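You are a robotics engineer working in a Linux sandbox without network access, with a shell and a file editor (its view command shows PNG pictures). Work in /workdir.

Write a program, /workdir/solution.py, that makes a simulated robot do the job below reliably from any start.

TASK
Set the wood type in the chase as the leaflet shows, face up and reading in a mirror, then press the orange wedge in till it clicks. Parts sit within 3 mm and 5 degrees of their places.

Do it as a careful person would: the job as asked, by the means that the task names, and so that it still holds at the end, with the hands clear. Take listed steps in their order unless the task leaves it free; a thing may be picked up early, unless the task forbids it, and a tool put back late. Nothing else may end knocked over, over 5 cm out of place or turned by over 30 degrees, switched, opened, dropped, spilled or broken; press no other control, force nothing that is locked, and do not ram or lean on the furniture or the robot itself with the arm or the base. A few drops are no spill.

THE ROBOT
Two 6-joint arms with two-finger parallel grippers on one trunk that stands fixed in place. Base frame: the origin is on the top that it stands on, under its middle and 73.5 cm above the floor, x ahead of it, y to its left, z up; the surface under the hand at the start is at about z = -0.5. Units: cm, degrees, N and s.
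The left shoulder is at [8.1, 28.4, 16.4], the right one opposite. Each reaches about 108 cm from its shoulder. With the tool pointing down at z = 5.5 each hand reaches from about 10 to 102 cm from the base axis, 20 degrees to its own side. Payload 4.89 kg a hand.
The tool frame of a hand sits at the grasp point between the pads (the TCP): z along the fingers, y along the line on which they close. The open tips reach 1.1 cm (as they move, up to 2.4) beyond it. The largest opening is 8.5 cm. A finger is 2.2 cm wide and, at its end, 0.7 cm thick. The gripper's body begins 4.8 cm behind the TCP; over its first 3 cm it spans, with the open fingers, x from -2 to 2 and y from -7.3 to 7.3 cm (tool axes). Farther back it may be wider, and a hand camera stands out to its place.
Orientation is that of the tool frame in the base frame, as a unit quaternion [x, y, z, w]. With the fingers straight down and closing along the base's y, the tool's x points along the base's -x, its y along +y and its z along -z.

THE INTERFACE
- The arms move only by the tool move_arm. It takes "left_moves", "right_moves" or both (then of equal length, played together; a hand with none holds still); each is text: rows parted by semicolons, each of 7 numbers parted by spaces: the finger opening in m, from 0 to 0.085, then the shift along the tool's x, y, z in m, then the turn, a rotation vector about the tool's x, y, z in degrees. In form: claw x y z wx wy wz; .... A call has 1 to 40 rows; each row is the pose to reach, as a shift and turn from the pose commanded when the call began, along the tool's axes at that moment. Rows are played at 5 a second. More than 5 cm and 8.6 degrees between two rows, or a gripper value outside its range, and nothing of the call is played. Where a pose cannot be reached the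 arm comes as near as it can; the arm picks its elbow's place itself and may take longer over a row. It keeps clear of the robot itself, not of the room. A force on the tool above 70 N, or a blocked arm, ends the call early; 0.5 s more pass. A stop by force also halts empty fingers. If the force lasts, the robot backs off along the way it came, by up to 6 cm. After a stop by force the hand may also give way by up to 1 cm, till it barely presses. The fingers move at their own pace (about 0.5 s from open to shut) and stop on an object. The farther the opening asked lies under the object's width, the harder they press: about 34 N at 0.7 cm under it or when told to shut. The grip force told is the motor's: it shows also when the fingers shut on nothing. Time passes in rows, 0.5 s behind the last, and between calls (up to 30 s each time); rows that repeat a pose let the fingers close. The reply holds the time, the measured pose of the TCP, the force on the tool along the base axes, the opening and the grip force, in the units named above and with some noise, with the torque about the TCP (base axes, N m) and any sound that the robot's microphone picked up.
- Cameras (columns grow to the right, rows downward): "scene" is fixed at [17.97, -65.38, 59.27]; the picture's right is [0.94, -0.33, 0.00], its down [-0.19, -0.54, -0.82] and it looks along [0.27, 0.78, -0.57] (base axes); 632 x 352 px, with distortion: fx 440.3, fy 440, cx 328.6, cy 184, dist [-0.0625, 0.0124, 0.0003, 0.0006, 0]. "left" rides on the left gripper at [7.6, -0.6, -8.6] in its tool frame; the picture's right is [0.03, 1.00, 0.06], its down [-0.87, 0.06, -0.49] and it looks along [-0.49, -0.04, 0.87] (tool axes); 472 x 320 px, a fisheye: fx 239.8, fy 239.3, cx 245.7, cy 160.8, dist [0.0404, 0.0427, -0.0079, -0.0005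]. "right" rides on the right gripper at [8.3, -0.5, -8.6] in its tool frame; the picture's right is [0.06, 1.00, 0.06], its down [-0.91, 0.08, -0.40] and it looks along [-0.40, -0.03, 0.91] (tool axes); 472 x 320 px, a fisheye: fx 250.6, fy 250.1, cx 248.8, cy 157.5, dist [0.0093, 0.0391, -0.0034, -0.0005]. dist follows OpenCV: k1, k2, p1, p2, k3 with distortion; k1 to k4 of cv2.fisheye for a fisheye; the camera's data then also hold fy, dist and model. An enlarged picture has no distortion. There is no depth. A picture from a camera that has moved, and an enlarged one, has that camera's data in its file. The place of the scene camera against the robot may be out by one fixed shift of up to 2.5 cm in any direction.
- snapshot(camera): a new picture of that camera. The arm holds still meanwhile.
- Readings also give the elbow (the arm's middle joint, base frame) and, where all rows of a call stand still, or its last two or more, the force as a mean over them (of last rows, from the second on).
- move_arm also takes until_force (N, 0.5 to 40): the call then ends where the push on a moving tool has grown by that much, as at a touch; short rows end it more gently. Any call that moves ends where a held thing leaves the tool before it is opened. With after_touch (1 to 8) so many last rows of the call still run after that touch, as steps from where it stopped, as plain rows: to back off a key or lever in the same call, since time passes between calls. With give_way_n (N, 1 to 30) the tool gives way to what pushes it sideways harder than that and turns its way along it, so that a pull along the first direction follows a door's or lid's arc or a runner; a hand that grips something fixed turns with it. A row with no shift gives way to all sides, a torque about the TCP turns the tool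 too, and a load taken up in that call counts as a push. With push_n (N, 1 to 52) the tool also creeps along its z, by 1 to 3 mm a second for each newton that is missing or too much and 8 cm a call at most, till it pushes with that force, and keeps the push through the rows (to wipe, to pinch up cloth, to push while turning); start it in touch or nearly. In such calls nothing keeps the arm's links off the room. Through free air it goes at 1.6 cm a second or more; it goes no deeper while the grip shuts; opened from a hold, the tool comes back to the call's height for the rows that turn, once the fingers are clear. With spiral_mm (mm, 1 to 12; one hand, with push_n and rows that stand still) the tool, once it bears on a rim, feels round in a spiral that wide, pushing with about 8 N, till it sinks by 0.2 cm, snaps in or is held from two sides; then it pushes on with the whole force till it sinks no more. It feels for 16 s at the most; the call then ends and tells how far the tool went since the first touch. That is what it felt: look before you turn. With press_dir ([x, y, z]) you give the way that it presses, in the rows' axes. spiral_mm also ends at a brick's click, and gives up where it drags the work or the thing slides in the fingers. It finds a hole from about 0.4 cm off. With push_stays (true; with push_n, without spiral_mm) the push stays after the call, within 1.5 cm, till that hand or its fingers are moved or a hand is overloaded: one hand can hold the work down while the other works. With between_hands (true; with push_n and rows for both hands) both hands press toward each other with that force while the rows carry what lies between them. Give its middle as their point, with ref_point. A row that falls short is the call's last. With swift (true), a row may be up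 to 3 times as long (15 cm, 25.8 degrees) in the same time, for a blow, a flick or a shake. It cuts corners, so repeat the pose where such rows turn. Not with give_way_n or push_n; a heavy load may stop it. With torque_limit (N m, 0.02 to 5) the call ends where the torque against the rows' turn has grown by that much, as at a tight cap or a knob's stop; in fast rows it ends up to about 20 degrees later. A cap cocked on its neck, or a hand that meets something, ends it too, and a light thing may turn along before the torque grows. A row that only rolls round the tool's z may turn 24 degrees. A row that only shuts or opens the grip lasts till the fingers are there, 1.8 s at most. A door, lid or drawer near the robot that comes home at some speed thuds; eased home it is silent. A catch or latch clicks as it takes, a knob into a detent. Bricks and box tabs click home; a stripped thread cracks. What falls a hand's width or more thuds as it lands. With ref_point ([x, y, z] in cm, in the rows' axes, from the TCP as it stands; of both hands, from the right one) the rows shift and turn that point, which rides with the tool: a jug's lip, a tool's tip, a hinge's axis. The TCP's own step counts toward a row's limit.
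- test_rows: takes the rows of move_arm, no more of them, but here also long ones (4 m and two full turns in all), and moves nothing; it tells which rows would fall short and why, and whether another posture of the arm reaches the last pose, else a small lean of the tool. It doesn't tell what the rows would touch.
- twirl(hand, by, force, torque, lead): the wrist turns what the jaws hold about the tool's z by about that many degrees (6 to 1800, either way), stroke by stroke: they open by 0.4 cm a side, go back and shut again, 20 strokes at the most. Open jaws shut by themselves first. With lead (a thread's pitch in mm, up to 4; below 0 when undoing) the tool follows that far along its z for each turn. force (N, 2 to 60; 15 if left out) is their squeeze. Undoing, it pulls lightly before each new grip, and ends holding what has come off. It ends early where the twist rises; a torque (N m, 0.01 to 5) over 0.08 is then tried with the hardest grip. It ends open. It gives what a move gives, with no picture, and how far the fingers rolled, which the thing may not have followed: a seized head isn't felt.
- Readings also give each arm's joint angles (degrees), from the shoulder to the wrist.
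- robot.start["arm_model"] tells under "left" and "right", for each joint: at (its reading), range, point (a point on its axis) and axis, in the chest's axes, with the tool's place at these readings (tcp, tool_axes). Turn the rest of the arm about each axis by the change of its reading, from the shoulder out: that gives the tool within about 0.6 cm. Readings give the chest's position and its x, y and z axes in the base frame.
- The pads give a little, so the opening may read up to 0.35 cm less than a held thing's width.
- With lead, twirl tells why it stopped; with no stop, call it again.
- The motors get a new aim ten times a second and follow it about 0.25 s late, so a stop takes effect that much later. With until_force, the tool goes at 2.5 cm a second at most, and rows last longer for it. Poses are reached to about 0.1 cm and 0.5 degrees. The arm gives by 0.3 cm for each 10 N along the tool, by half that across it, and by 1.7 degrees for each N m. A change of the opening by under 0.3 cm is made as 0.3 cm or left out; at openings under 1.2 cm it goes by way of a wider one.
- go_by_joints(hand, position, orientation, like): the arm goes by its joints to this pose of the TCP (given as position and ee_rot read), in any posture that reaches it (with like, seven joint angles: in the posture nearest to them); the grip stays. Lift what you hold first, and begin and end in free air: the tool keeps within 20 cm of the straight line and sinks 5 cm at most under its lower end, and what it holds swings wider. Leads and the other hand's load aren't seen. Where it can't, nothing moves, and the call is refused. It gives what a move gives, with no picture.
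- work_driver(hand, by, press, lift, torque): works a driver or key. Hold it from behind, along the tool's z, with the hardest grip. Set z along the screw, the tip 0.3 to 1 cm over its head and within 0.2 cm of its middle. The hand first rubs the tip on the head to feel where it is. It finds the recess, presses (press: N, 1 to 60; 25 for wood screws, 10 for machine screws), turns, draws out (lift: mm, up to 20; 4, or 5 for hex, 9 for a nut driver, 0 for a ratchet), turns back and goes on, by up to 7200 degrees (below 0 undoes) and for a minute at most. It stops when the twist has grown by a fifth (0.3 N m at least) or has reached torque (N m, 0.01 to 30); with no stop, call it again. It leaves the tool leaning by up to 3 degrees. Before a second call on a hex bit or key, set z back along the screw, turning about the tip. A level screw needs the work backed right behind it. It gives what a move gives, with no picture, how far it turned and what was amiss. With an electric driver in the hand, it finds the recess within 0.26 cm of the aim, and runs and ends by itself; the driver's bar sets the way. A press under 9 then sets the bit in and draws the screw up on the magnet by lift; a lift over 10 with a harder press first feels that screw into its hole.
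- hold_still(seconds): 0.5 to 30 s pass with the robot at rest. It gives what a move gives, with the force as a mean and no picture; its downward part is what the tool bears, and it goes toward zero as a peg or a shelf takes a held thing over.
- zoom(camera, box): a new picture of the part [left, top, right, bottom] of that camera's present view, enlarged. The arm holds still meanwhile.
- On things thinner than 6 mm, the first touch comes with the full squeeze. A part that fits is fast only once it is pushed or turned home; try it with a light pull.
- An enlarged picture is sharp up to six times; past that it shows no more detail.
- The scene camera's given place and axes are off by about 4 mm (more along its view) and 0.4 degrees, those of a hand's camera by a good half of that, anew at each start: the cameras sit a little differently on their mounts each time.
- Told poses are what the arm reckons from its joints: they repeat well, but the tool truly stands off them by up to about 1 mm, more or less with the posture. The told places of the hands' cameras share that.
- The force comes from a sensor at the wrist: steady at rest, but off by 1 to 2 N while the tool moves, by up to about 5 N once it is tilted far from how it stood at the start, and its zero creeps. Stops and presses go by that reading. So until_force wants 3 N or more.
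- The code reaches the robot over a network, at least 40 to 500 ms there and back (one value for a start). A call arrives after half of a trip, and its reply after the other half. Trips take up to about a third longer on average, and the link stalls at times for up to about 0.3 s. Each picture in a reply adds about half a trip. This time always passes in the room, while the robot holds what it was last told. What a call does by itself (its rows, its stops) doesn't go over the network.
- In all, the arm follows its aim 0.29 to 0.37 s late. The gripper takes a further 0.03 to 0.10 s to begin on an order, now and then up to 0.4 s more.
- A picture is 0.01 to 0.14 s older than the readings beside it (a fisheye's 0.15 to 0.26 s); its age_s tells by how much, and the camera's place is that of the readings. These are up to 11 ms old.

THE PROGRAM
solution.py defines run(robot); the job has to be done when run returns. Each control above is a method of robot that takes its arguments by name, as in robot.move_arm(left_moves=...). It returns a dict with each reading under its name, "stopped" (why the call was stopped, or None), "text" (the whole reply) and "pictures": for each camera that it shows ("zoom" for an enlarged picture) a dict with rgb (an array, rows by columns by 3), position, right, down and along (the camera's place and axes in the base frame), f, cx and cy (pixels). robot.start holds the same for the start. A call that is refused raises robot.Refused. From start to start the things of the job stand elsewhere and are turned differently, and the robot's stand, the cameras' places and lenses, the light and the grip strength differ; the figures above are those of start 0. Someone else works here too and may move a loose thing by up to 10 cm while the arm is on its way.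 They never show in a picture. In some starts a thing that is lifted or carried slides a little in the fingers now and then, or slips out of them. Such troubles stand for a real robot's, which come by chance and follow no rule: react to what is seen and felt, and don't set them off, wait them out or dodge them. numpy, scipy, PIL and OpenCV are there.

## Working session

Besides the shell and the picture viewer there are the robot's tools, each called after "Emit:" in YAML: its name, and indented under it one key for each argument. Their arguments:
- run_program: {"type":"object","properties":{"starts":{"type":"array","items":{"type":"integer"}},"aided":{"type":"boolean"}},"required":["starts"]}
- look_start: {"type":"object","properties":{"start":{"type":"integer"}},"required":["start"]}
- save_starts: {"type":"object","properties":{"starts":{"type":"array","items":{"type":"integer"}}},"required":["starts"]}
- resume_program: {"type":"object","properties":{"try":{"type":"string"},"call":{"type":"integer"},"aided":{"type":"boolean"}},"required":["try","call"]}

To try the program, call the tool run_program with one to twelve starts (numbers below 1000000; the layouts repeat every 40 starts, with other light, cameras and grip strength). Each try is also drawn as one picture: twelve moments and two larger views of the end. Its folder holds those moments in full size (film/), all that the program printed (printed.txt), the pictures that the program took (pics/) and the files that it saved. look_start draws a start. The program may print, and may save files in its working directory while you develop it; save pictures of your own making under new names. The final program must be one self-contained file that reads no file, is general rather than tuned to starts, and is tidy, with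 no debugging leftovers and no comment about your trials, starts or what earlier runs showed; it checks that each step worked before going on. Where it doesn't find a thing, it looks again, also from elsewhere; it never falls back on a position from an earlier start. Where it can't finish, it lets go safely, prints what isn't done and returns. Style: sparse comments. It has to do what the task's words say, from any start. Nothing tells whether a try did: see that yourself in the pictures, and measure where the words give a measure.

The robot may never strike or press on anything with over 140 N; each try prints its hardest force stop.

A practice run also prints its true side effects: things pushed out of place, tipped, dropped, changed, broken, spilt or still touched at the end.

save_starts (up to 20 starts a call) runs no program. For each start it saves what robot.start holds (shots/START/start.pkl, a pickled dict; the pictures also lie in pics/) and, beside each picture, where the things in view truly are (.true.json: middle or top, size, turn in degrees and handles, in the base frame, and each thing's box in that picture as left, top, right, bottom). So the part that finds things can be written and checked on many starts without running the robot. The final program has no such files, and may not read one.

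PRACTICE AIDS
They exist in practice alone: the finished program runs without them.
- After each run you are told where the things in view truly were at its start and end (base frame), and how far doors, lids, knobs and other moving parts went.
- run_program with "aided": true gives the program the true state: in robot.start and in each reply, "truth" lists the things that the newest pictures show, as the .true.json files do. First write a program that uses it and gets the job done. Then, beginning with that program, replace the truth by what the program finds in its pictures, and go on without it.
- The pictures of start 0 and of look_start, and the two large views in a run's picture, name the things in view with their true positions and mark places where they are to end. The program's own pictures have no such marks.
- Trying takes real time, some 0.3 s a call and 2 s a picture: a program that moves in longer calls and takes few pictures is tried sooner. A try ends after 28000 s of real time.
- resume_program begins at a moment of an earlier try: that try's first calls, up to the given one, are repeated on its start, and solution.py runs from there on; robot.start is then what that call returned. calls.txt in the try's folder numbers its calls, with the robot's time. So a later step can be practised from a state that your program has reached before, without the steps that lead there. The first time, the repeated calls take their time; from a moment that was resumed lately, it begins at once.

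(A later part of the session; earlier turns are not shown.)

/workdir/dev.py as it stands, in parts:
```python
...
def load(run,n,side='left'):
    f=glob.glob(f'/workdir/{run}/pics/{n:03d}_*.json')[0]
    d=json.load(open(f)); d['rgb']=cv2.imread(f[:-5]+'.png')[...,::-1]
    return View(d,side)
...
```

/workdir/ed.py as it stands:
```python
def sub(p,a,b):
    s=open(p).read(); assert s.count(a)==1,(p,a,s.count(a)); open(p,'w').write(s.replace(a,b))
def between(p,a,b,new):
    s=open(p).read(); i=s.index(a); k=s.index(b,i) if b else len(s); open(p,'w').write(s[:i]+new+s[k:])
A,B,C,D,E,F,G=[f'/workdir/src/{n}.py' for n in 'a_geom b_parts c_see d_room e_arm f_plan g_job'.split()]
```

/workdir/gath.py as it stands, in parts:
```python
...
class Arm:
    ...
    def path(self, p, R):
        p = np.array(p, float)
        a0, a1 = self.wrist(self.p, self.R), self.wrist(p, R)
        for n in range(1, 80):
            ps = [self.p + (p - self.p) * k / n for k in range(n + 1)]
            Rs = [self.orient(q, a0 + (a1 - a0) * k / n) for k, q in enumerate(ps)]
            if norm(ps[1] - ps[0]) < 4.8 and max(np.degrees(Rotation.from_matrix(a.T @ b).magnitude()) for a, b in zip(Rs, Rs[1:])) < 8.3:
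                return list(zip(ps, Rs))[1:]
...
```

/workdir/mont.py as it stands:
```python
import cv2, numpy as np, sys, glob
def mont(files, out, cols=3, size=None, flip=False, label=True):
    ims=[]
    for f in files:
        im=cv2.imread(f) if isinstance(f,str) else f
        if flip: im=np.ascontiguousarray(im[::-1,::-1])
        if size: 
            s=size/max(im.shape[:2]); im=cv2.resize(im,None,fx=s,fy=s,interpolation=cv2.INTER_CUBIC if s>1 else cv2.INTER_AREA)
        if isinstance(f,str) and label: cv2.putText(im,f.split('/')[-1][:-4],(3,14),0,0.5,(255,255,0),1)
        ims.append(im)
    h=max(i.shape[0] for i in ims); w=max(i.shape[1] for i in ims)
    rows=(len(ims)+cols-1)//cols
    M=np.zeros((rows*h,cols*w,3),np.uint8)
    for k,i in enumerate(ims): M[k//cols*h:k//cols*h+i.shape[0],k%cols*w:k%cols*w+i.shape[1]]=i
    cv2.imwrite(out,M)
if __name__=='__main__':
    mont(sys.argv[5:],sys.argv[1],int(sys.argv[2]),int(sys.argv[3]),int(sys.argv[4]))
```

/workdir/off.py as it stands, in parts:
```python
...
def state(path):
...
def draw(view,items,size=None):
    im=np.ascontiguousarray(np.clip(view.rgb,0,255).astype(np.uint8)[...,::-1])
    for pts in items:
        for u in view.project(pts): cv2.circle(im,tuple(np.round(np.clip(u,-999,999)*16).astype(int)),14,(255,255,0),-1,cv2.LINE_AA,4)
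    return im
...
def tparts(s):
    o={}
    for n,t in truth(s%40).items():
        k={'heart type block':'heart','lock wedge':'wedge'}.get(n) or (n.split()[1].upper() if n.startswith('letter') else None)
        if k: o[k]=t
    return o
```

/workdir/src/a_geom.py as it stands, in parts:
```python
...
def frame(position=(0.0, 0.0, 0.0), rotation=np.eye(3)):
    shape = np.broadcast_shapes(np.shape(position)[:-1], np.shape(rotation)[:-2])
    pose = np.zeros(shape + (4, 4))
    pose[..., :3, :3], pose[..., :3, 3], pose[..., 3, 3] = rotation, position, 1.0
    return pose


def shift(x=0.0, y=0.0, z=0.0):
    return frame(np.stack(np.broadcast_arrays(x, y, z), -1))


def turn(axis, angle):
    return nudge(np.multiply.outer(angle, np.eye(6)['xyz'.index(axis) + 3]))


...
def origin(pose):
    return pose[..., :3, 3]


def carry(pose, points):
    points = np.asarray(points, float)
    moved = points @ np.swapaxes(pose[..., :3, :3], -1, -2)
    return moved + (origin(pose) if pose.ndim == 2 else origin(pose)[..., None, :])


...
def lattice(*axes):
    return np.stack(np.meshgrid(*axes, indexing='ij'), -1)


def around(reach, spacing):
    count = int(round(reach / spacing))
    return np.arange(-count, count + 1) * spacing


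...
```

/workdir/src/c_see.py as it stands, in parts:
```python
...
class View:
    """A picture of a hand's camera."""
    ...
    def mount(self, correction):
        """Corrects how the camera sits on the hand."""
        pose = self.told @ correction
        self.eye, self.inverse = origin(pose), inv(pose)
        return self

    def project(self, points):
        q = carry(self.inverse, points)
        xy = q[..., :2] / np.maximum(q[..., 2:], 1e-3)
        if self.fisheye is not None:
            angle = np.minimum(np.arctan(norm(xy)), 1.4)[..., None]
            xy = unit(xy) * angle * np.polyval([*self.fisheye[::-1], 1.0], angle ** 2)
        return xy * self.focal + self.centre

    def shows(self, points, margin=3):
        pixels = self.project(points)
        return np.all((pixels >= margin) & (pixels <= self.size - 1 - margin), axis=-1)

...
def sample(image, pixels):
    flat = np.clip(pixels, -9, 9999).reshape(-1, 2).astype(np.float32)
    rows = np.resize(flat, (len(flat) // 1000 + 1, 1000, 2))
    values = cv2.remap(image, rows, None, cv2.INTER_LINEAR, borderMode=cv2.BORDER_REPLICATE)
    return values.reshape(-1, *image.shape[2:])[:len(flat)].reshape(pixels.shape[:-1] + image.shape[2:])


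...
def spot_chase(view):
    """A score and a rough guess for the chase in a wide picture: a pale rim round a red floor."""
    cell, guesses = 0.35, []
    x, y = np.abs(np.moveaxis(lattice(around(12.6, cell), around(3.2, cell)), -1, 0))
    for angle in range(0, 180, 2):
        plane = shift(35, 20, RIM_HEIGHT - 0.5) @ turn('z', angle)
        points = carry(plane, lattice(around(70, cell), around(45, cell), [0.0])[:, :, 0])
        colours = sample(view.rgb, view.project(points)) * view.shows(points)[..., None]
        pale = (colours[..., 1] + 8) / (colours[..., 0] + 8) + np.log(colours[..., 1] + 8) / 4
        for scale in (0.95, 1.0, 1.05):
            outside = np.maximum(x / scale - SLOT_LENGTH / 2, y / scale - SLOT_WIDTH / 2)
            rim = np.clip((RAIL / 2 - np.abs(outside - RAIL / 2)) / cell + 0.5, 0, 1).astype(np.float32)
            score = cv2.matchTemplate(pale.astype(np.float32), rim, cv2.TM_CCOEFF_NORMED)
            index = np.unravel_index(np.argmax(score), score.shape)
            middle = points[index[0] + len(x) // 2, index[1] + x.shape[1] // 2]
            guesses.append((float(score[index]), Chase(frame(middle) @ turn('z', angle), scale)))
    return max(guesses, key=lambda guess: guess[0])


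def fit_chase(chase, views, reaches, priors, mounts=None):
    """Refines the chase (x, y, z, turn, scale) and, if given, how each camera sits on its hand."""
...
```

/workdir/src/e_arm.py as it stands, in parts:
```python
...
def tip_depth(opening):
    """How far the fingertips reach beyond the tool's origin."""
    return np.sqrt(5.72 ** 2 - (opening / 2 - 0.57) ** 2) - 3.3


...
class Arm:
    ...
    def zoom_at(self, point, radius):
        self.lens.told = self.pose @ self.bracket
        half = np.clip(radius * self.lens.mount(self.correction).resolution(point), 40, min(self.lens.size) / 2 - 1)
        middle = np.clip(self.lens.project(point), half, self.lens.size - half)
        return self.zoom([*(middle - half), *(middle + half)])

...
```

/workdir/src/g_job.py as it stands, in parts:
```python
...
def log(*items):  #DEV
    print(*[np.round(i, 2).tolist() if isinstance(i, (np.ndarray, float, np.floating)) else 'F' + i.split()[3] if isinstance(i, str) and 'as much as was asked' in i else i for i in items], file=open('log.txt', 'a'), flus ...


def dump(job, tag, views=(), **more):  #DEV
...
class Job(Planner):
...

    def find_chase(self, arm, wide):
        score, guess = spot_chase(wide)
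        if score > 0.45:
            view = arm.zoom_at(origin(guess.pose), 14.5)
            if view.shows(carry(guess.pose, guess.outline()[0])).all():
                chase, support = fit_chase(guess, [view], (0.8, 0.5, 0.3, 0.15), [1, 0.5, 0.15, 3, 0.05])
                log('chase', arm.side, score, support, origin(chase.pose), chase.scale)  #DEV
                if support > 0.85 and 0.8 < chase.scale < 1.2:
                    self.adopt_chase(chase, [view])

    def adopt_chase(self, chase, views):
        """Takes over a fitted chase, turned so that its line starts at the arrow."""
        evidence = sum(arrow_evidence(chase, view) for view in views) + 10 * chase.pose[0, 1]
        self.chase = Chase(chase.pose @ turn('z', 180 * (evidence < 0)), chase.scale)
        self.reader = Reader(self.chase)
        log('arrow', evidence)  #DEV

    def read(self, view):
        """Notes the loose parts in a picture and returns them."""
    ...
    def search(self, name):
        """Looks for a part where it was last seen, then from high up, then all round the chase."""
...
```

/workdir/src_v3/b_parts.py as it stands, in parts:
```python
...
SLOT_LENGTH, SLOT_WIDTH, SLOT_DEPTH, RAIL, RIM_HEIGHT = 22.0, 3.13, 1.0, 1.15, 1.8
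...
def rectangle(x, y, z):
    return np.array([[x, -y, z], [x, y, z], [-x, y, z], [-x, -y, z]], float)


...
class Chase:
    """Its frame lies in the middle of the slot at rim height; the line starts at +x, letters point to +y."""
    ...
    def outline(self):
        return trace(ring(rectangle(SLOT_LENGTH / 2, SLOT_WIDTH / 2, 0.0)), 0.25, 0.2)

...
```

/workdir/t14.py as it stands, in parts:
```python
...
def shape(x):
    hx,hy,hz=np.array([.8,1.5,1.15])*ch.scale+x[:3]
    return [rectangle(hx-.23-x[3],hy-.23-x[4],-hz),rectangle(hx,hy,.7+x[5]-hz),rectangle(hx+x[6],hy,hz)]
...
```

View /tmp/a.png

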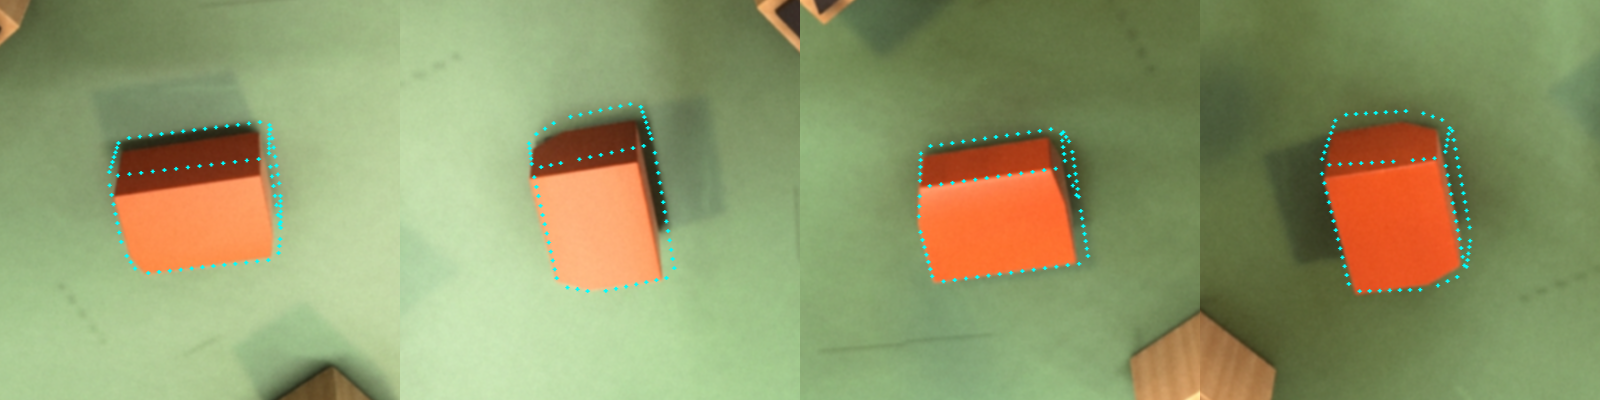

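```bash
cd /workdir && cat runs/026_start37/pics/064_zoom.json; cat > cal.py <<'E'
from off import *
import os,re
def pic(path,side):
    d=json.load(open(path[:-4]+'.json')); d['rgb']=cv2.imread(path)[...,::-1]; return View(d,side)
E
cat > t41.py <<'E'
from cal import *
j,s=state('runs/026_start37/01_stock.pkl')
ims=[]
for n in (23-1,64,68,71,75,78,82):
    v=pic(f'runs/026_start37/pics/{n:03d}_zoom.png','left').mount(j.arms[0].correction)
    if n==22: v=pic(f'runs/026_start37/pics/015_zoom.png','left').mount(j.arms[0].correction)
    ims.append(draw(v,[carry(j.chase.pose,j.chase.scale*j.chase.outline()[0])[::2]]))
mont(ims,'/tmp/a.png',4,440)
print(tparts(37)['T'], v.size)
E
python t41.py; sed -n 1,100p runs/026_start37/calls.txt | cut -c1-60 | grep -v "move_arm\|test_rows" | tr '\n' ';'; sed -n 100,128p src/c_see.py
```

```text
{"position": [35.47, 16.64, 26.48], "right": [0.2067, -0.9782, -0.0198], "down": [-0.8872, -0.1959, 0.4178], "along": [-0.4126, -0.0688, -0.9083], "f": 398.1, "cx": 227.6, "cy": 304.4, "age_s": 0.246}{'name': 'letter t type block', 'centre': [35.2, 12.6, 0.3], 'size': [1.9, 2.8, 2.2], 'yaw': -172.0, 'tilt': 0, 'foot_top_z': [-0.8, 1.4], 'box': [287, 78, 305, 91]} [472 472]
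9 13.0 s snapshot;10 13.1 s zoom;11 13.2 s zoom;12 13.3 s zoom;13 15.7 s zoom;16 18.7 s snapshot;17 18.8 s zoom;18 18.9 s zoom;19 19.0 s zoom;25 26.4 s snapshot;26 26.5 s zoom;27 26.6 s zoom;28 26.8 s zoom;31 29.8 s snapshot;32 29.9 s zoom;33 30.0 s zoom;34 30.1 s zoom;37 44.5 s zoom;40 47.5 s zoom;44 55.1 s zoom;47 58.2 s zoom;55 71.8 s zoom;58 76.4 s zoom;61 79.5 s zoom;64 84.0 s zoom;67 88.8 s zoom;70 91.8 s zoom;80 122.6 s zoom;83 127.1 s zoom;86 131.8 s zoom;89 136.2 s zoom;93 146.7 s zoom;96 151.4 s zoom;99 155.9 s zoom;    """The strongest edge near each point: its pixel, its normal and a weight (which turns pixels into cm)."""
    middle = points.mean(0)
    resolution = view.resolution(middle)
    image = tinted(view.smooth(middle, reach / 12), tint)
    pixels, normals = view.project(points), view.normals(points, directions)
    offsets = np.linspace(-1, 1, 33) * max(3.0, reach * resolution)
    line = pixels[:, None] + offsets[:, None] * normals[:, None]
    across = normals[:, None] * max(1.0, reach * resolution / 10)
    along = normals[:, None, ::-1] * [1, -1] * 0.06 * resolution
    change = sum(sample(image, line + across + k * along) - sample(image, line - across + k * along) for k in (-1, 0, 1))
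    change = change.reshape(len(points), len(offsets), -1) / 3
    strength = norm(change) if tint is None else np.maximum(change[..., 0], 0.0)
    best = np.argmax(strength * (1 - 0.5 * np.linspace(-1, 1, 33) ** 2), axis=1)
    window = np.abs(np.arange(33) - best[:, None]) <= 4
    peak = strength[np.arange(len(points)), best]
    mass = np.maximum(strength - 0.7 * peak[:, None], 0.0) * window + 1e-9
    offset = mass @ offsets / mass.sum(1)
    weight = peak / (peak + 0.5) * (np.abs(best - 16) < 16) * view.shows(points, 5)
    return pixels + offset[:, None] * normals, normals, weight / resolution


def fit(arrange, priors, reaches, tint=None):
    """Finds the corrections (zero at first, of about the priors' size) that lay model edges on picture edges.

    arrange(corrections) gives a list of (view, points, directions) in the base frame.
    Returns the corrections and the share of the points that then lie on an edge.
    """
    priors = np.array(priors, float)
    values = np.zeros(len(priors))
```

View /tmp/a.png

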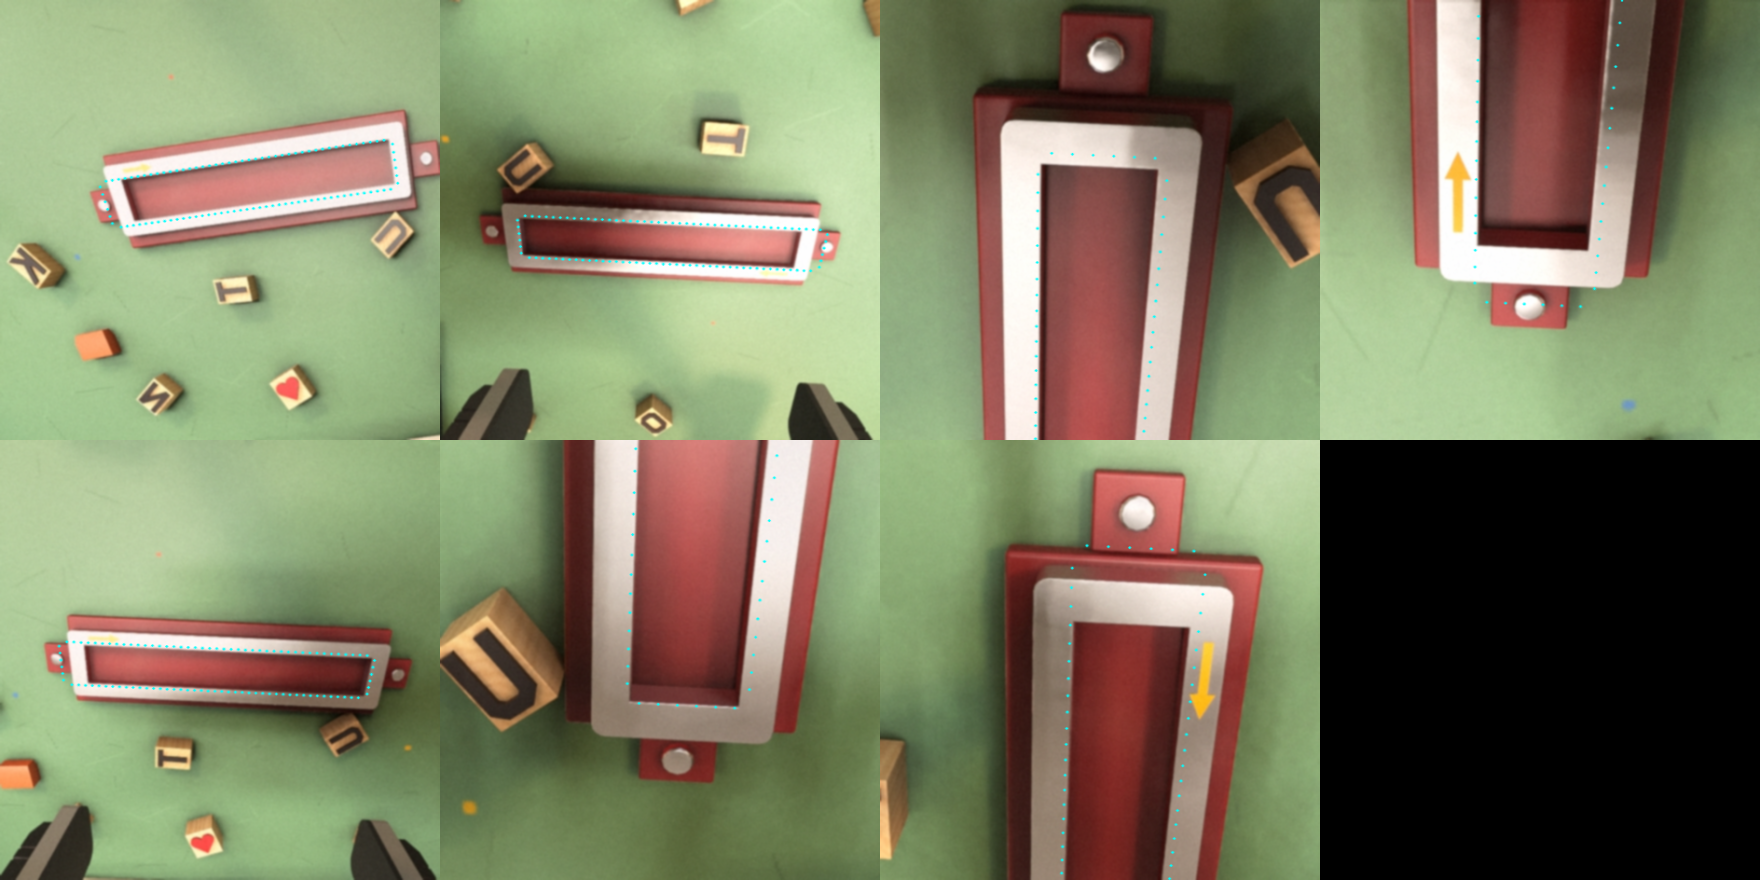

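```bash
cd /workdir && cat >> cal.py <<'E'
def gather(d):
    j,s=state(glob.glob(d+'/*stock.pkl')[0]); L=open(d+'/log.txt').read().splitlines()
    c=[l for l in L if l.startswith('calibrated')][0]; w=c.split(); side=w[1]; nv=int(w[2]); no=int(re.search(r'\] (\d) \[',c).group(1))
    floor=j.chase.pose[2,3]-SLOT_DEPTH*j.chase.scale
    fs=sorted(glob.glob(d+'/pics/*.png'),key=lambda f:int(os.path.basename(f).split('_')[0]))[3:]
    groups=[]
    for f in fs:
        if 'zoom' not in f: groups.append([f])
        else: groups[-1].append(f)
    nw=sum(v.fisheye is not None for v in s['views']); groups=groups[:nw]
    def sd(f): return 'left' if 'left' in os.path.basename(f) else 'right'
    first=[g for g in groups[:-1] if len(g)==5]
    rest=groups[-1][4+(not first):]; first=(first or groups[-1:])[-1]
    oth={'left':'right','right':'left'}[side]
    def raw(f,side):
        dd=json.load(open(f[:-4]+'.json')); dd['png']=np.fromfile(f,np.uint8); dd['side']=side; return dd
    return dict(wide=raw(first[0],sd(first[0])),zoom=raw(first[4],sd(first[0])),others=[raw(f,oth) for f in rest[:no]],views=[raw(f,side) for f in rest[no:no+nv]],floor=floor,chase=j.chase.__dict__,brackets={a.side:a.bracket for a in j.arms},corr={a.side:a.correction for a in j.arms},side=side,support=float(w[3]))
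def load(f):
    c=pickle.load(open(f,'rb'))
    def v(d):
        x=View(dict(d,rgb=cv2.imdecode(d['png'],1)[...,::-1]),d['side'])
        pose=x.told@inv(c['brackets'][d['side']])
        if x.fisheye is None: x.screens=[(pose @ shift(0, side * (8.5 / 2 + 1.0), tip_depth(8.5) - 3.5), np.array([1.2, 1.04, 3.6])) for side in (1,-1)]
        return x
    for k in('wide','zoom'): c[k]=v(c[k])
    for k in('views','others'): c[k]=[v(d) for d in c[k]]
    c['chase']=mk(Chase,c['chase']); return c
E
mkdir -p cals; cat > t42.py <<'E'
from cal import *
for d in sorted(glob.glob('runs/0*')):
    n=d.split('start')[1]
    try: pickle.dump(gather(d),open(f'cals/{n}.pkl','wb'))
    except Exception as e: print(d,repr(e))
E
python t42.py; ls cals | wc -l; cat > t43.py <<'E'
from cal import *
ims=[]
for n in sys.argv[1:]:
    c=load(f'cals/{n}.pkl'); ch=c['chase']; print(n,c['support'])
    for v in c['views']:
        v.mount(c['corr'][v.side]); ims.append(draw(v,[carry(ch.pose,ch.scale*ch.outline()[0])[::2]]))
mont(ims,'/tmp/a.png',4,472)
E
python t43.py 27 35
```

```text
runs/021_start0 IndexError('list index out of range')
36
27 0.85
35 0.86
```

View /tmp/a.png

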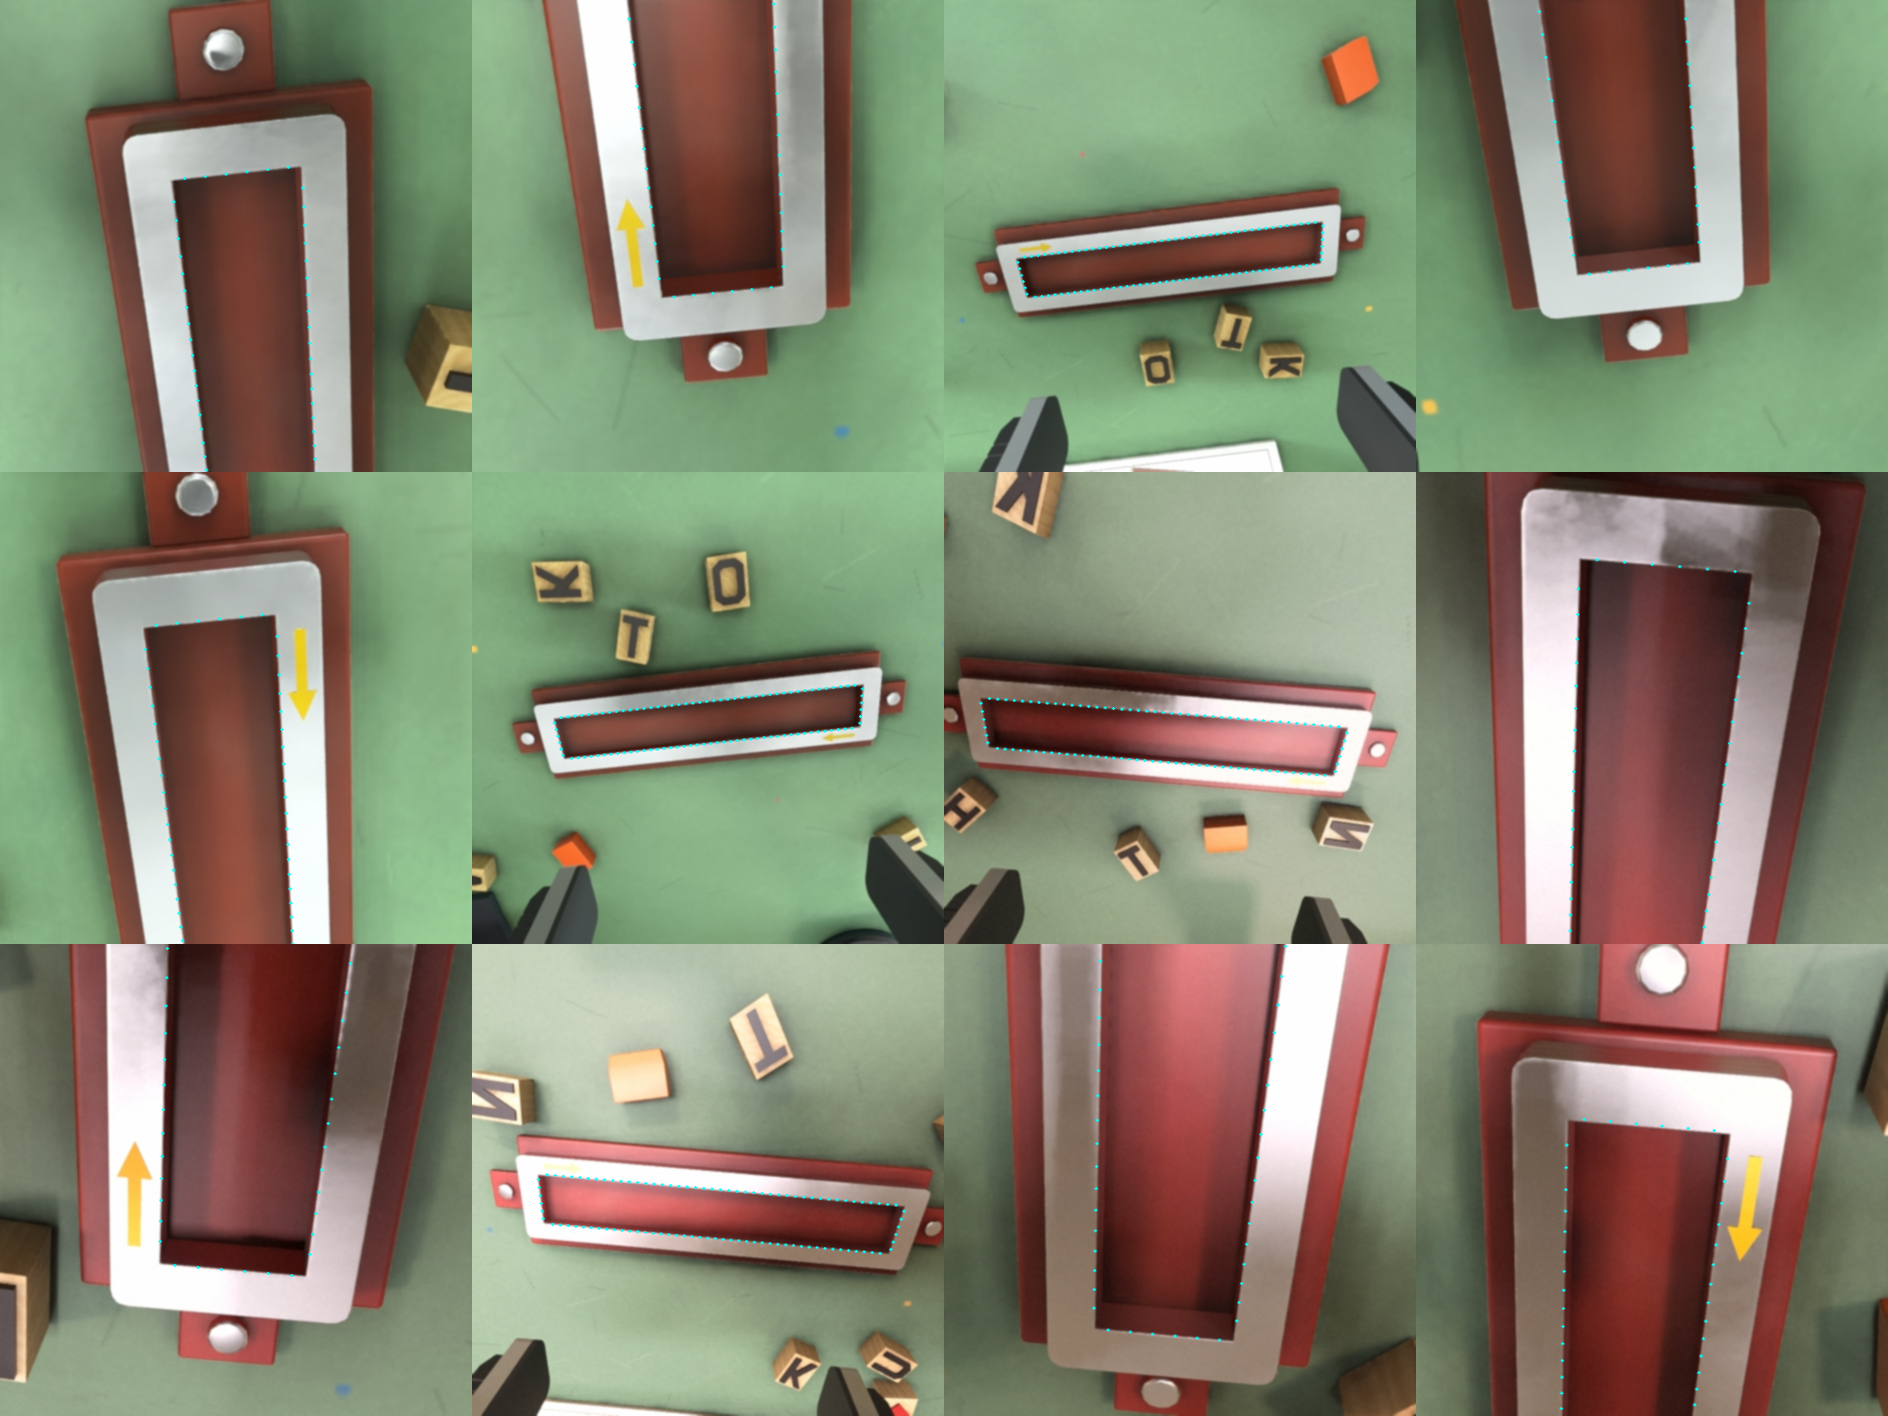

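```bash
cd /workdir && python - <<'E'
from ed import *
sub(C,"for scale in (0.95, 1.0, 1.05):","for scale in 1 + around(0.15, 0.03):")
E
cat > t44.py <<'E'
from cal import *
for f in sorted(glob.glob('cals/*.pkl'),key=lambda f:int(f[5:-4])):
    c=load(f); t=time.time(); score,g=spot_chase(c['wide']); t=time.time()-t
    ch,sup=fit_chase(g,[c['zoom']],(0.8, 0.5, 0.3, 0.15), [1, 0.5, 0.15, 3, 0.05])
    print(f[5:-4],'%.2f %.2f | %.2f %.3f | %.3f'%(score,g.scale,sup,ch.scale,c['chase'].scale),origin(inv(c['chase'].pose)@g.pose),origin(inv(c['chase'].pose)@ch.pose),'%.1f'%t)
E
python t44.py
```

```text
4 0.87 1.00 | 1.00 1.006 | 1.027 [-0.37 -0.13  0.36] [-0.45 -0.1   0.36] 3.0
5 0.81 1.06 | 1.00 1.040 | 1.045 [ 0.16 -0.78  0.3 ] [-0.   -0.5   0.28] 2.9
6 0.73 0.97 | 1.00 0.975 | 0.987 [0.27 0.07 0.5 ] [ 0.04 -0.    0.5 ] 2.9
7 0.76 1.00 | 1.00 0.973 | 0.983 [-0.41 -0.09  0.13] [-0.47 -0.01  0.12] 2.8
8 0.76 0.94 | 1.00 0.952 | 0.974 [-0.53  0.08  0.48] [-0.62  0.03  0.48] 2.8
9 0.75 1.00 | 1.00 0.974 | 0.980 [-0.04  0.15 -0.44] [-0.22  0.12 -0.44] 2.9
10 0.85 1.03 | 1.00 1.025 | 1.034 [-0.16 -0.4   0.11] [ 0.02 -0.32  0.11] 2.8
11 0.67 1.15 | 0.00 1.150 | 0.979 [13.07 26.85  0.06] [13.07 26.85  0.06] 2.9
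12 0.78 0.97 | 1.00 0.966 | 0.979 [ 0.42 -0.32  0.13] [ 0.15 -0.25  0.14] 2.8
13 0.85 1.00 | 1.00 1.000 | 0.994 [ 0.06 -0.01 -0.15] [-0.13 -0.07 -0.15] 2.8
14 0.79 0.94 | 1.00 0.946 | 0.939 [ 0.02  0.21 -0.35] [ 0.03  0.23 -0.35] 2.8
15 0.70 0.91 | 1.00 0.928 | 0.933 [-0.16 -0.48  0.62] [-0.14 -0.3   0.62] 2.8
16 0.83 1.00 | 1.00 0.999 | 1.005 [-0.25 -0.16  0.44] [-0.26 -0.05  0.43] 2.7
17 0.92 1.06 | 1.00 1.057 | 1.051 [-0.07 -0.02 -0.04] [-0.23  0.08 -0.04] 2.8
18 0.84 1.03 | 1.00 1.011 | 1.003 [ 0.16 -0.01 -0.41] [-0.06  0.15 -0.41] 2.9
19 0.85 1.03 | 1.00 1.023 | 1.012 [ 0.14 -0.33  0.01] [ 0.18 -0.27  0.01] 2.9
20 0.73 1.15 | 0.00 1.150 | 0.936 [ 8.63 25.13  0.4 ] [ 8.63 25.13  0.4 ] 2.8
21 0.77 1.03 | 1.00 1.036 | 1.024 [ 0.18 -0.34 -0.35] [ 0.2  -0.36 -0.35] 2.7
22 0.91 1.06 | 1.00 1.071 | 1.064 [ 0.26 -0.02 -0.4 ] [ 0.26 -0.   -0.4 ] 2.7
23 0.80 1.00 | 1.00 1.004 | 1.016 [-0.01  0.5   0.13] [-0.04  0.53  0.13] 2.8
24 0.80 1.00 | 1.00 0.994 | 1.008 [-0.43 -0.13  0.36] [-0.5  -0.11  0.36] 2.7
25 0.81 1.03 | 1.00 1.014 | 1.025 [-0.29 -0.25  0.36] [-0.41 -0.09  0.35] 2.8
26 0.70 0.97 | 1.00 0.962 | 0.972 [-0.2  -0.3   0.47] [-0.47 -0.15  0.46] 2.9
27 0.72 0.94 | 1.00 0.953 | 0.962 [-0.26 -0.53  0.49] [-0.35 -0.32  0.49] 2.9
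28 0.80 1.00 | 1.00 0.993 | 1.007 [-0.61 -0.46  0.24] [-0.49 -0.4   0.25] 2.8
29 0.76 1.00 | 1.00 0.994 | 0.983 [ 0.58 -0.53 -0.44] [ 0.38 -0.26 -0.45] 2.9
30 0.72 1.15 | 0.00 1.150 | 0.946 [15.24 28.91  0.27] [15.24 28.91  0.27] 2.9
31 0.84 1.03 | 1.00 1.010 | 1.019 [ 0.19 -0.12  0.35] [-0.01  0.03  0.35] 2.8
32 0.88 1.03 | 1.00 1.026 | 1.027 [ 0.4  -0.15  0.04] [ 0.19 -0.07  0.04] 2.7
33 0.77 0.94 | 1.00 0.955 | 0.958 [-0.36  0.13  0.35] [-0.29  0.08  0.36] 2.7
34 0.67 1.15 | 0.00 1.150 | 0.926 [-51.7   25.42  -0.01] [-51.7   25.42  -0.01] 2.8
35 0.87 1.06 | 1.00 1.091 | 1.066 [ 0.84 -0.3  -0.45] [ 0.67 -0.12 -0.45] 2.9
36 0.77 0.97 | 1.00 0.977 | 0.975 [ 0.03 -0.11 -0.17] [-0.09 -0.13 -0.17] 3.0
37 0.70 1.15 | 0.00 1.150 | 1.013 [ -5.79 -27.77   0.42] [ -5.79 -27.77   0.42] 2.9
38 0.87 1.03 | 1.00 1.036 | 1.047 [ 0.12 -0.03  0.36] [-0.21  0.16  0.36] 2.9
39 0.68 0.91 | 1.00 0.913 | 0.924 [-0.11  0.2   0.43] [-0.24  0.24  0.43] 3.0
```

```bash
cd /workdir && python - <<'E'
from ed import *
between(C,"def spot_chase(view):","def fit_chase(",'''def spot_chase(view):
    """A score and a rough guess for the chase in a wide picture: a pale rim round a red floor."""
    cell, rims, guesses = 0.35, {}, []
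    for scale in 1 + around(0.15, 0.03):
        x, y = np.abs(np.moveaxis(lattice(around(12.6, cell / scale), around(3.2, cell / scale)), -1, 0))
        outside = np.maximum(x - SLOT_LENGTH / 2, y - SLOT_WIDTH / 2)
        rims[scale] = np.clip((RAIL / 2 - np.abs(outside - RAIL / 2)) / cell + 0.5, 0, 1).astype(np.float32)
    for angle in range(0, 180, 2):
        plane = shift(35, 20, RIM_HEIGHT - 0.5) @ turn('z', angle)
        points = carry(plane, lattice(around(70, cell), around(45, cell), [0.0])[:, :, 0])
        colours = sample(view.rgb, view.project(points)) * view.shows(points)[..., None]
        pale = (colours[..., 1] + 8) / (colours[..., 0] + 8) + np.log(colours[..., 1] + 8) / 4
        for scale, rim in rims.items():
            score = cv2.matchTemplate(pale.astype(np.float32), rim, cv2.TM_CCOEFF_NORMED)
            row, column = np.unravel_index(np.argmax(score), score.shape)
            middle = points[row + rim.shape[0] // 2, column + rim.shape[1] // 2]
            guesses.append((float(score[row, column]), Chase(frame(middle) @ turn('z', angle), scale)))
    return max(guesses, key=lambda guess: guess[0])


''')
E
python t44.py | cut -c1-75
```

```text
4 0.87 1.00 | 1.00 1.006 | 1.027 [-0.37 -0.13  0.36] [-0.45 -0.1   0.36] 3.
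5 0.78 1.03 | 1.00 1.040 | 1.045 [ 0.16 -0.78  0.3 ] [-0.   -0.49  0.29] 3.
6 0.76 0.97 | 1.00 0.975 | 0.987 [0.27 0.07 0.5 ] [ 0.04 -0.    0.5 ] 3.0
7 0.78 0.97 | 1.00 0.973 | 0.983 [-0.41 -0.09  0.13] [-0.48 -0.01  0.13] 3.
8 0.81 0.94 | 1.00 0.952 | 0.974 [-0.53  0.08  0.48] [-0.62  0.03  0.48] 3.
9 0.79 0.91 | 0.94 0.886 | 0.980 [-1.09  0.14 -0.44] [-1.05  0.12 -0.44] 2.
10 0.82 1.03 | 1.00 1.025 | 1.034 [ 0.19 -0.4   0.11] [ 0.02 -0.32  0.11] 3
11 0.72 0.91 | 0.94 0.886 | 0.979 [ 0.95 -0.2   0.06] [ 0.79 -0.08  0.06] 3
12 0.85 0.91 | 0.97 0.924 | 0.979 [ 1.12 -0.32  0.13] [ 0.55 -0.25  0.14] 3
13 0.85 1.00 | 1.00 1.000 | 0.994 [ 0.06 -0.01 -0.15] [-0.13 -0.07 -0.15] 3
14 0.86 0.94 | 1.00 0.946 | 0.939 [ 0.02  0.21 -0.35] [ 0.03  0.23 -0.35] 3
15 0.85 0.91 | 1.00 0.928 | 0.933 [-0.16 -0.48  0.62] [-0.14 -0.3   0.62] 3
16 0.83 1.00 | 1.00 0.999 | 1.005 [-0.25 -0.16  0.44] [-0.26 -0.05  0.43] 3
17 0.86 1.03 | 1.00 1.057 | 1.051 [-0.07 -0.02 -0.04] [-0.23  0.08 -0.04] 3
18 0.84 1.00 | 1.00 1.011 | 1.003 [ 0.16 -0.01 -0.41] [-0.06  0.15 -0.41] 3
19 0.82 1.03 | 1.00 1.023 | 1.012 [ 0.14 -0.33  0.01] [ 0.18 -0.27  0.01] 3
20 0.81 0.91 | 1.00 0.923 | 0.936 [-0.21 -0.08  0.4 ] [-0.21 -0.03  0.4 ] 3
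21 0.74 1.03 | 1.00 1.036 | 1.024 [ 0.18 -0.34 -0.35] [ 0.2  -0.36 -0.35] 2
22 0.86 1.06 | 1.00 1.071 | 1.064 [ 0.26 -0.02 -0.4 ] [ 0.26 -0.   -0.4 ] 2
23 0.80 1.00 | 1.00 1.004 | 1.016 [-0.01  0.5   0.13] [-0.04  0.53  0.13] 2
24 0.80 1.00 | 1.00 0.994 | 1.008 [-0.43 -0.13  0.36] [-0.5  -0.11  0.36] 3
25 0.78 1.03 | 1.00 1.014 | 1.025 [-0.29 -0.25  0.36] [-0.41 -0.09  0.35] 2
26 0.75 0.91 | 1.00 0.961 | 0.972 [ 0.15 -0.3   0.47] [-0.47 -0.15  0.47] 3
27 0.78 0.91 | 1.00 0.953 | 0.962 [-0.61 -0.52  0.49] [-0.36 -0.32  0.5 ] 3
28 0.80 1.00 | 1.00 0.993 | 1.007 [-0.61 -0.46  0.24] [-0.49 -0.4   0.25] 3
29 0.76 1.00 | 1.00 0.994 | 0.983 [ 0.58 -0.53 -0.44] [ 0.38 -0.26 -0.45] 2
30 0.84 0.91 | 1.00 0.940 | 0.946 [-0.49 -0.29  0.27] [-0.33 -0.29  0.27] 3
31 0.83 1.00 | 1.00 1.010 | 1.019 [ 0.19 -0.12  0.35] [-0.01  0.03  0.36] 3
32 0.86 1.03 | 1.00 1.026 | 1.027 [ 0.4  -0.15  0.04] [ 0.19 -0.07  0.04] 3
33 0.82 0.94 | 1.00 0.955 | 0.958 [-0.36  0.13  0.35] [-0.29  0.08  0.36] 2
34 0.83 0.91 | 1.00 0.916 | 0.926 [-0.27  0.19 -0.01] [-0.31  0.22 -0.01] 2
35 0.79 1.09 | 1.00 1.091 | 1.066 [ 0.84 -0.3  -0.45] [ 0.67 -0.12 -0.46] 3
36 0.81 0.97 | 1.00 0.977 | 0.975 [ 0.03 -0.11 -0.17] [-0.09 -0.13 -0.17] 2
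37 0.81 0.91 | 1.00 0.906 | 1.013 [ 1.35 -0.41  0.42] [ 1.4  -0.42  0.42] 3
38 0.83 1.03 | 1.00 1.036 | 1.047 [-0.23 -0.03  0.36] [-0.21  0.16  0.36] 3
39 0.83 0.91 | 1.00 0.913 | 0.924 [-0.11  0.2   0.43] [-0.24  0.24  0.43] 3
```

```bash
cd /workdir && python - <<'E'
from ed import *
sub(C,"for scale in 1 + around(0.15, 0.03):","for scale in (0.92, 0.97, 1.02, 1.08):")
sub(C,'''guesses.append((float(score[row, column]), Chase(frame(middle) @ turn('z', angle), scale)))''','''guesses.append((float(score[row, column]), frame(middle) @ turn('z', angle)))''')
sub(C,"A score and a rough guess for the chase","A score and a rough pose for the chase")
between(G,"    def find_chase(","    def adopt_chase(",'''    def find_chase(self, arm, wide):
        score, pose = spot_chase(wide)
        if score < 0.45:
            return
        view = arm.zoom_at(origin(pose), 14.5)
        if view.shows(carry(pose, rectangle(SLOT_LENGTH / 2, SLOT_WIDTH / 2, 0.0))).all():
            fits = [fit_chase(Chase(pose @ shift(x), scale), [view], (0.8, 0.5, 0.3, 0.15), [1, 0.5, 0.15, 3, 0.05])
                    for x, scale in itertools.product(around(1.0, 1.0), 1 + around(0.12, 0.06))]
            chase, support = max(fits, key=lambda entry: entry[1])
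            log('chase', arm.side, score, support, origin(chase.pose), chase.scale)  #DEV
            if support > 0.9 and 0.8 < chase.scale < 1.2:
                self.adopt_chase(chase, [view])

''')
E
cat > t44.py <<'E'
from cal import *
for f in sorted(glob.glob('cals/*.pkl'),key=lambda f:int(f[5:-4])):
    c=load(f); t=time.time(); score,pose=spot_chase(c['wide'])
    fits = [fit_chase(Chase(pose @ shift(x), scale), [c['zoom']], (0.8, 0.5, 0.3, 0.15), [1, 0.5, 0.15, 3, 0.05]) for x, scale in itertools.product(around(1.0, 1.0), 1 + around(0.12, 0.06))]
    ch,sup=max(fits,key=lambda e:e[1]); t=time.time()-t
    good=sum(abs(a.scale-ch.scale)<0.005 for a,b in fits); rival=max([b for a,b in fits if abs(a.scale-ch.scale)>0.01],default=0)
    m={}; V=c['views']
    c1,s1=fit_chase(ch,V,(0.8, 0.5, 0.3), [0.5, 0.5, 0.15, 1, 0.03], m); c1.pose[2,3]=c['floor']+c1.scale
    c2,s2=fit_chase(c1,V+c['others'],(0.6, 0.3, 0.15, 0.1), [0.3, 0.3, 0.003, 1, 0.02], m)
    c3,s3=fit_chase(c2,V,(0.6, 0.3, 0.15, 0.1), [0.3, 0.3, 0.003, 1, 0.02], m)
    print(f[5:-4],'%.2f | %.2f %d %.2f %.3f | %.3f %.3f | %.2f %.2f'%(score,sup,good,rival,ch.scale,c3.scale,c['chase'].scale,s2,s3),'%.1f'%t)
E
python t44.py
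```

```text
4 0.83 | 1.00 3 0.95 1.006 | 1.027 1.027 | 0.98 0.98 3.0
5 0.75 | 1.00 2 0.94 1.040 | 1.045 1.045 | 0.94 1.00 2.9
6 0.78 | 1.00 1 0.96 0.975 | 0.987 0.987 | 0.94 1.00 2.8
7 0.80 | 1.00 2 0.94 0.973 | 0.983 0.983 | 0.84 1.00 2.8
8 0.85 | 1.00 3 0.96 0.952 | 0.974 0.974 | 0.98 1.00 2.8
9 0.81 | 1.00 2 0.95 0.973 | 0.980 0.980 | 0.97 0.98 2.9
10 0.81 | 1.00 2 0.94 1.025 | 1.034 1.034 | 0.99 0.99 2.8
11 0.75 | 1.00 2 0.94 0.976 | 0.979 0.979 | 0.90 1.00 3.0
12 0.89 | 1.00 2 0.97 0.966 | 0.979 0.979 | 1.00 1.00 2.8
13 0.83 | 1.00 2 0.94 1.000 | 0.994 0.994 | 0.87 1.00 2.9
14 0.90 | 1.00 2 0.94 0.946 | 0.939 0.939 | 0.98 1.00 2.7
15 0.87 | 1.00 3 0.95 0.927 | 0.933 0.933 | 0.85 1.00 2.8
16 0.80 | 1.00 4 0.94 0.999 | 1.005 1.005 | 0.83 0.99 2.7
17 0.83 | 1.00 2 0.94 1.057 | 1.051 1.051 | 0.93 1.00 2.8
18 0.81 | 1.00 2 0.98 1.011 | 1.003 1.003 | 1.00 1.00 2.7
19 0.82 | 1.00 2 0.98 1.023 | 1.012 1.012 | 0.99 1.00 2.7
20 0.83 | 1.00 2 0.94 0.923 | 0.936 0.936 | 0.90 1.00 2.7
21 0.73 | 1.00 1 0.94 1.037 | 1.024 1.024 | 1.00 1.00 2.7
22 0.84 | 1.00 3 0.99 1.071 | 1.064 1.064 | 0.82 1.00 2.7
23 0.81 | 1.00 1 0.97 1.004 | 1.016 1.016 | 0.89 1.00 2.8
24 0.80 | 1.00 1 0.94 0.993 | 1.008 1.008 | 0.85 1.00 2.9
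25 0.78 | 1.00 2 0.94 1.014 | 1.025 1.025 | 0.93 0.95 2.8
26 0.78 | 1.00 2 0.94 0.962 | 0.972 0.972 | 1.00 1.00 2.8
27 0.83 | 1.00 3 0.94 0.953 | 0.962 0.962 | 0.85 0.99 2.9
28 0.80 | 1.00 2 0.94 0.993 | 1.007 1.007 | 1.00 1.00 2.9
29 0.77 | 1.00 4 0.97 0.993 | 0.983 0.983 | 1.00 1.00 2.8
30 0.88 | 1.00 1 0.94 0.940 | 0.946 0.946 | 0.90 1.00 3.0
31 0.82 | 1.00 3 0.97 1.010 | 1.019 1.019 | 0.94 0.95 2.7
32 0.85 | 1.00 2 0.94 1.026 | 1.027 1.027 | 0.98 0.99 2.8
33 0.84 | 1.00 2 0.94 0.955 | 0.958 0.958 | 0.99 1.00 2.8
34 0.84 | 1.00 2 0.95 0.916 | 0.926 0.926 | 0.99 1.00 2.9
35 0.78 | 1.00 2 1.00 1.091 | 1.066 1.066 | 0.86 1.00 2.9
36 0.82 | 1.00 1 0.99 0.977 | 0.975 0.975 | 1.00 1.00 2.8
37 0.81 | 1.00 2 0.95 0.906 | 0.923 1.013 | 0.85 1.00 2.9
38 0.81 | 1.00 2 0.95 1.035 | 1.047 1.047 | 0.98 0.98 3.0
39 0.84 | 1.00 3 0.94 0.912 | 0.924 0.924 | 0.97 1.00 2.8
```

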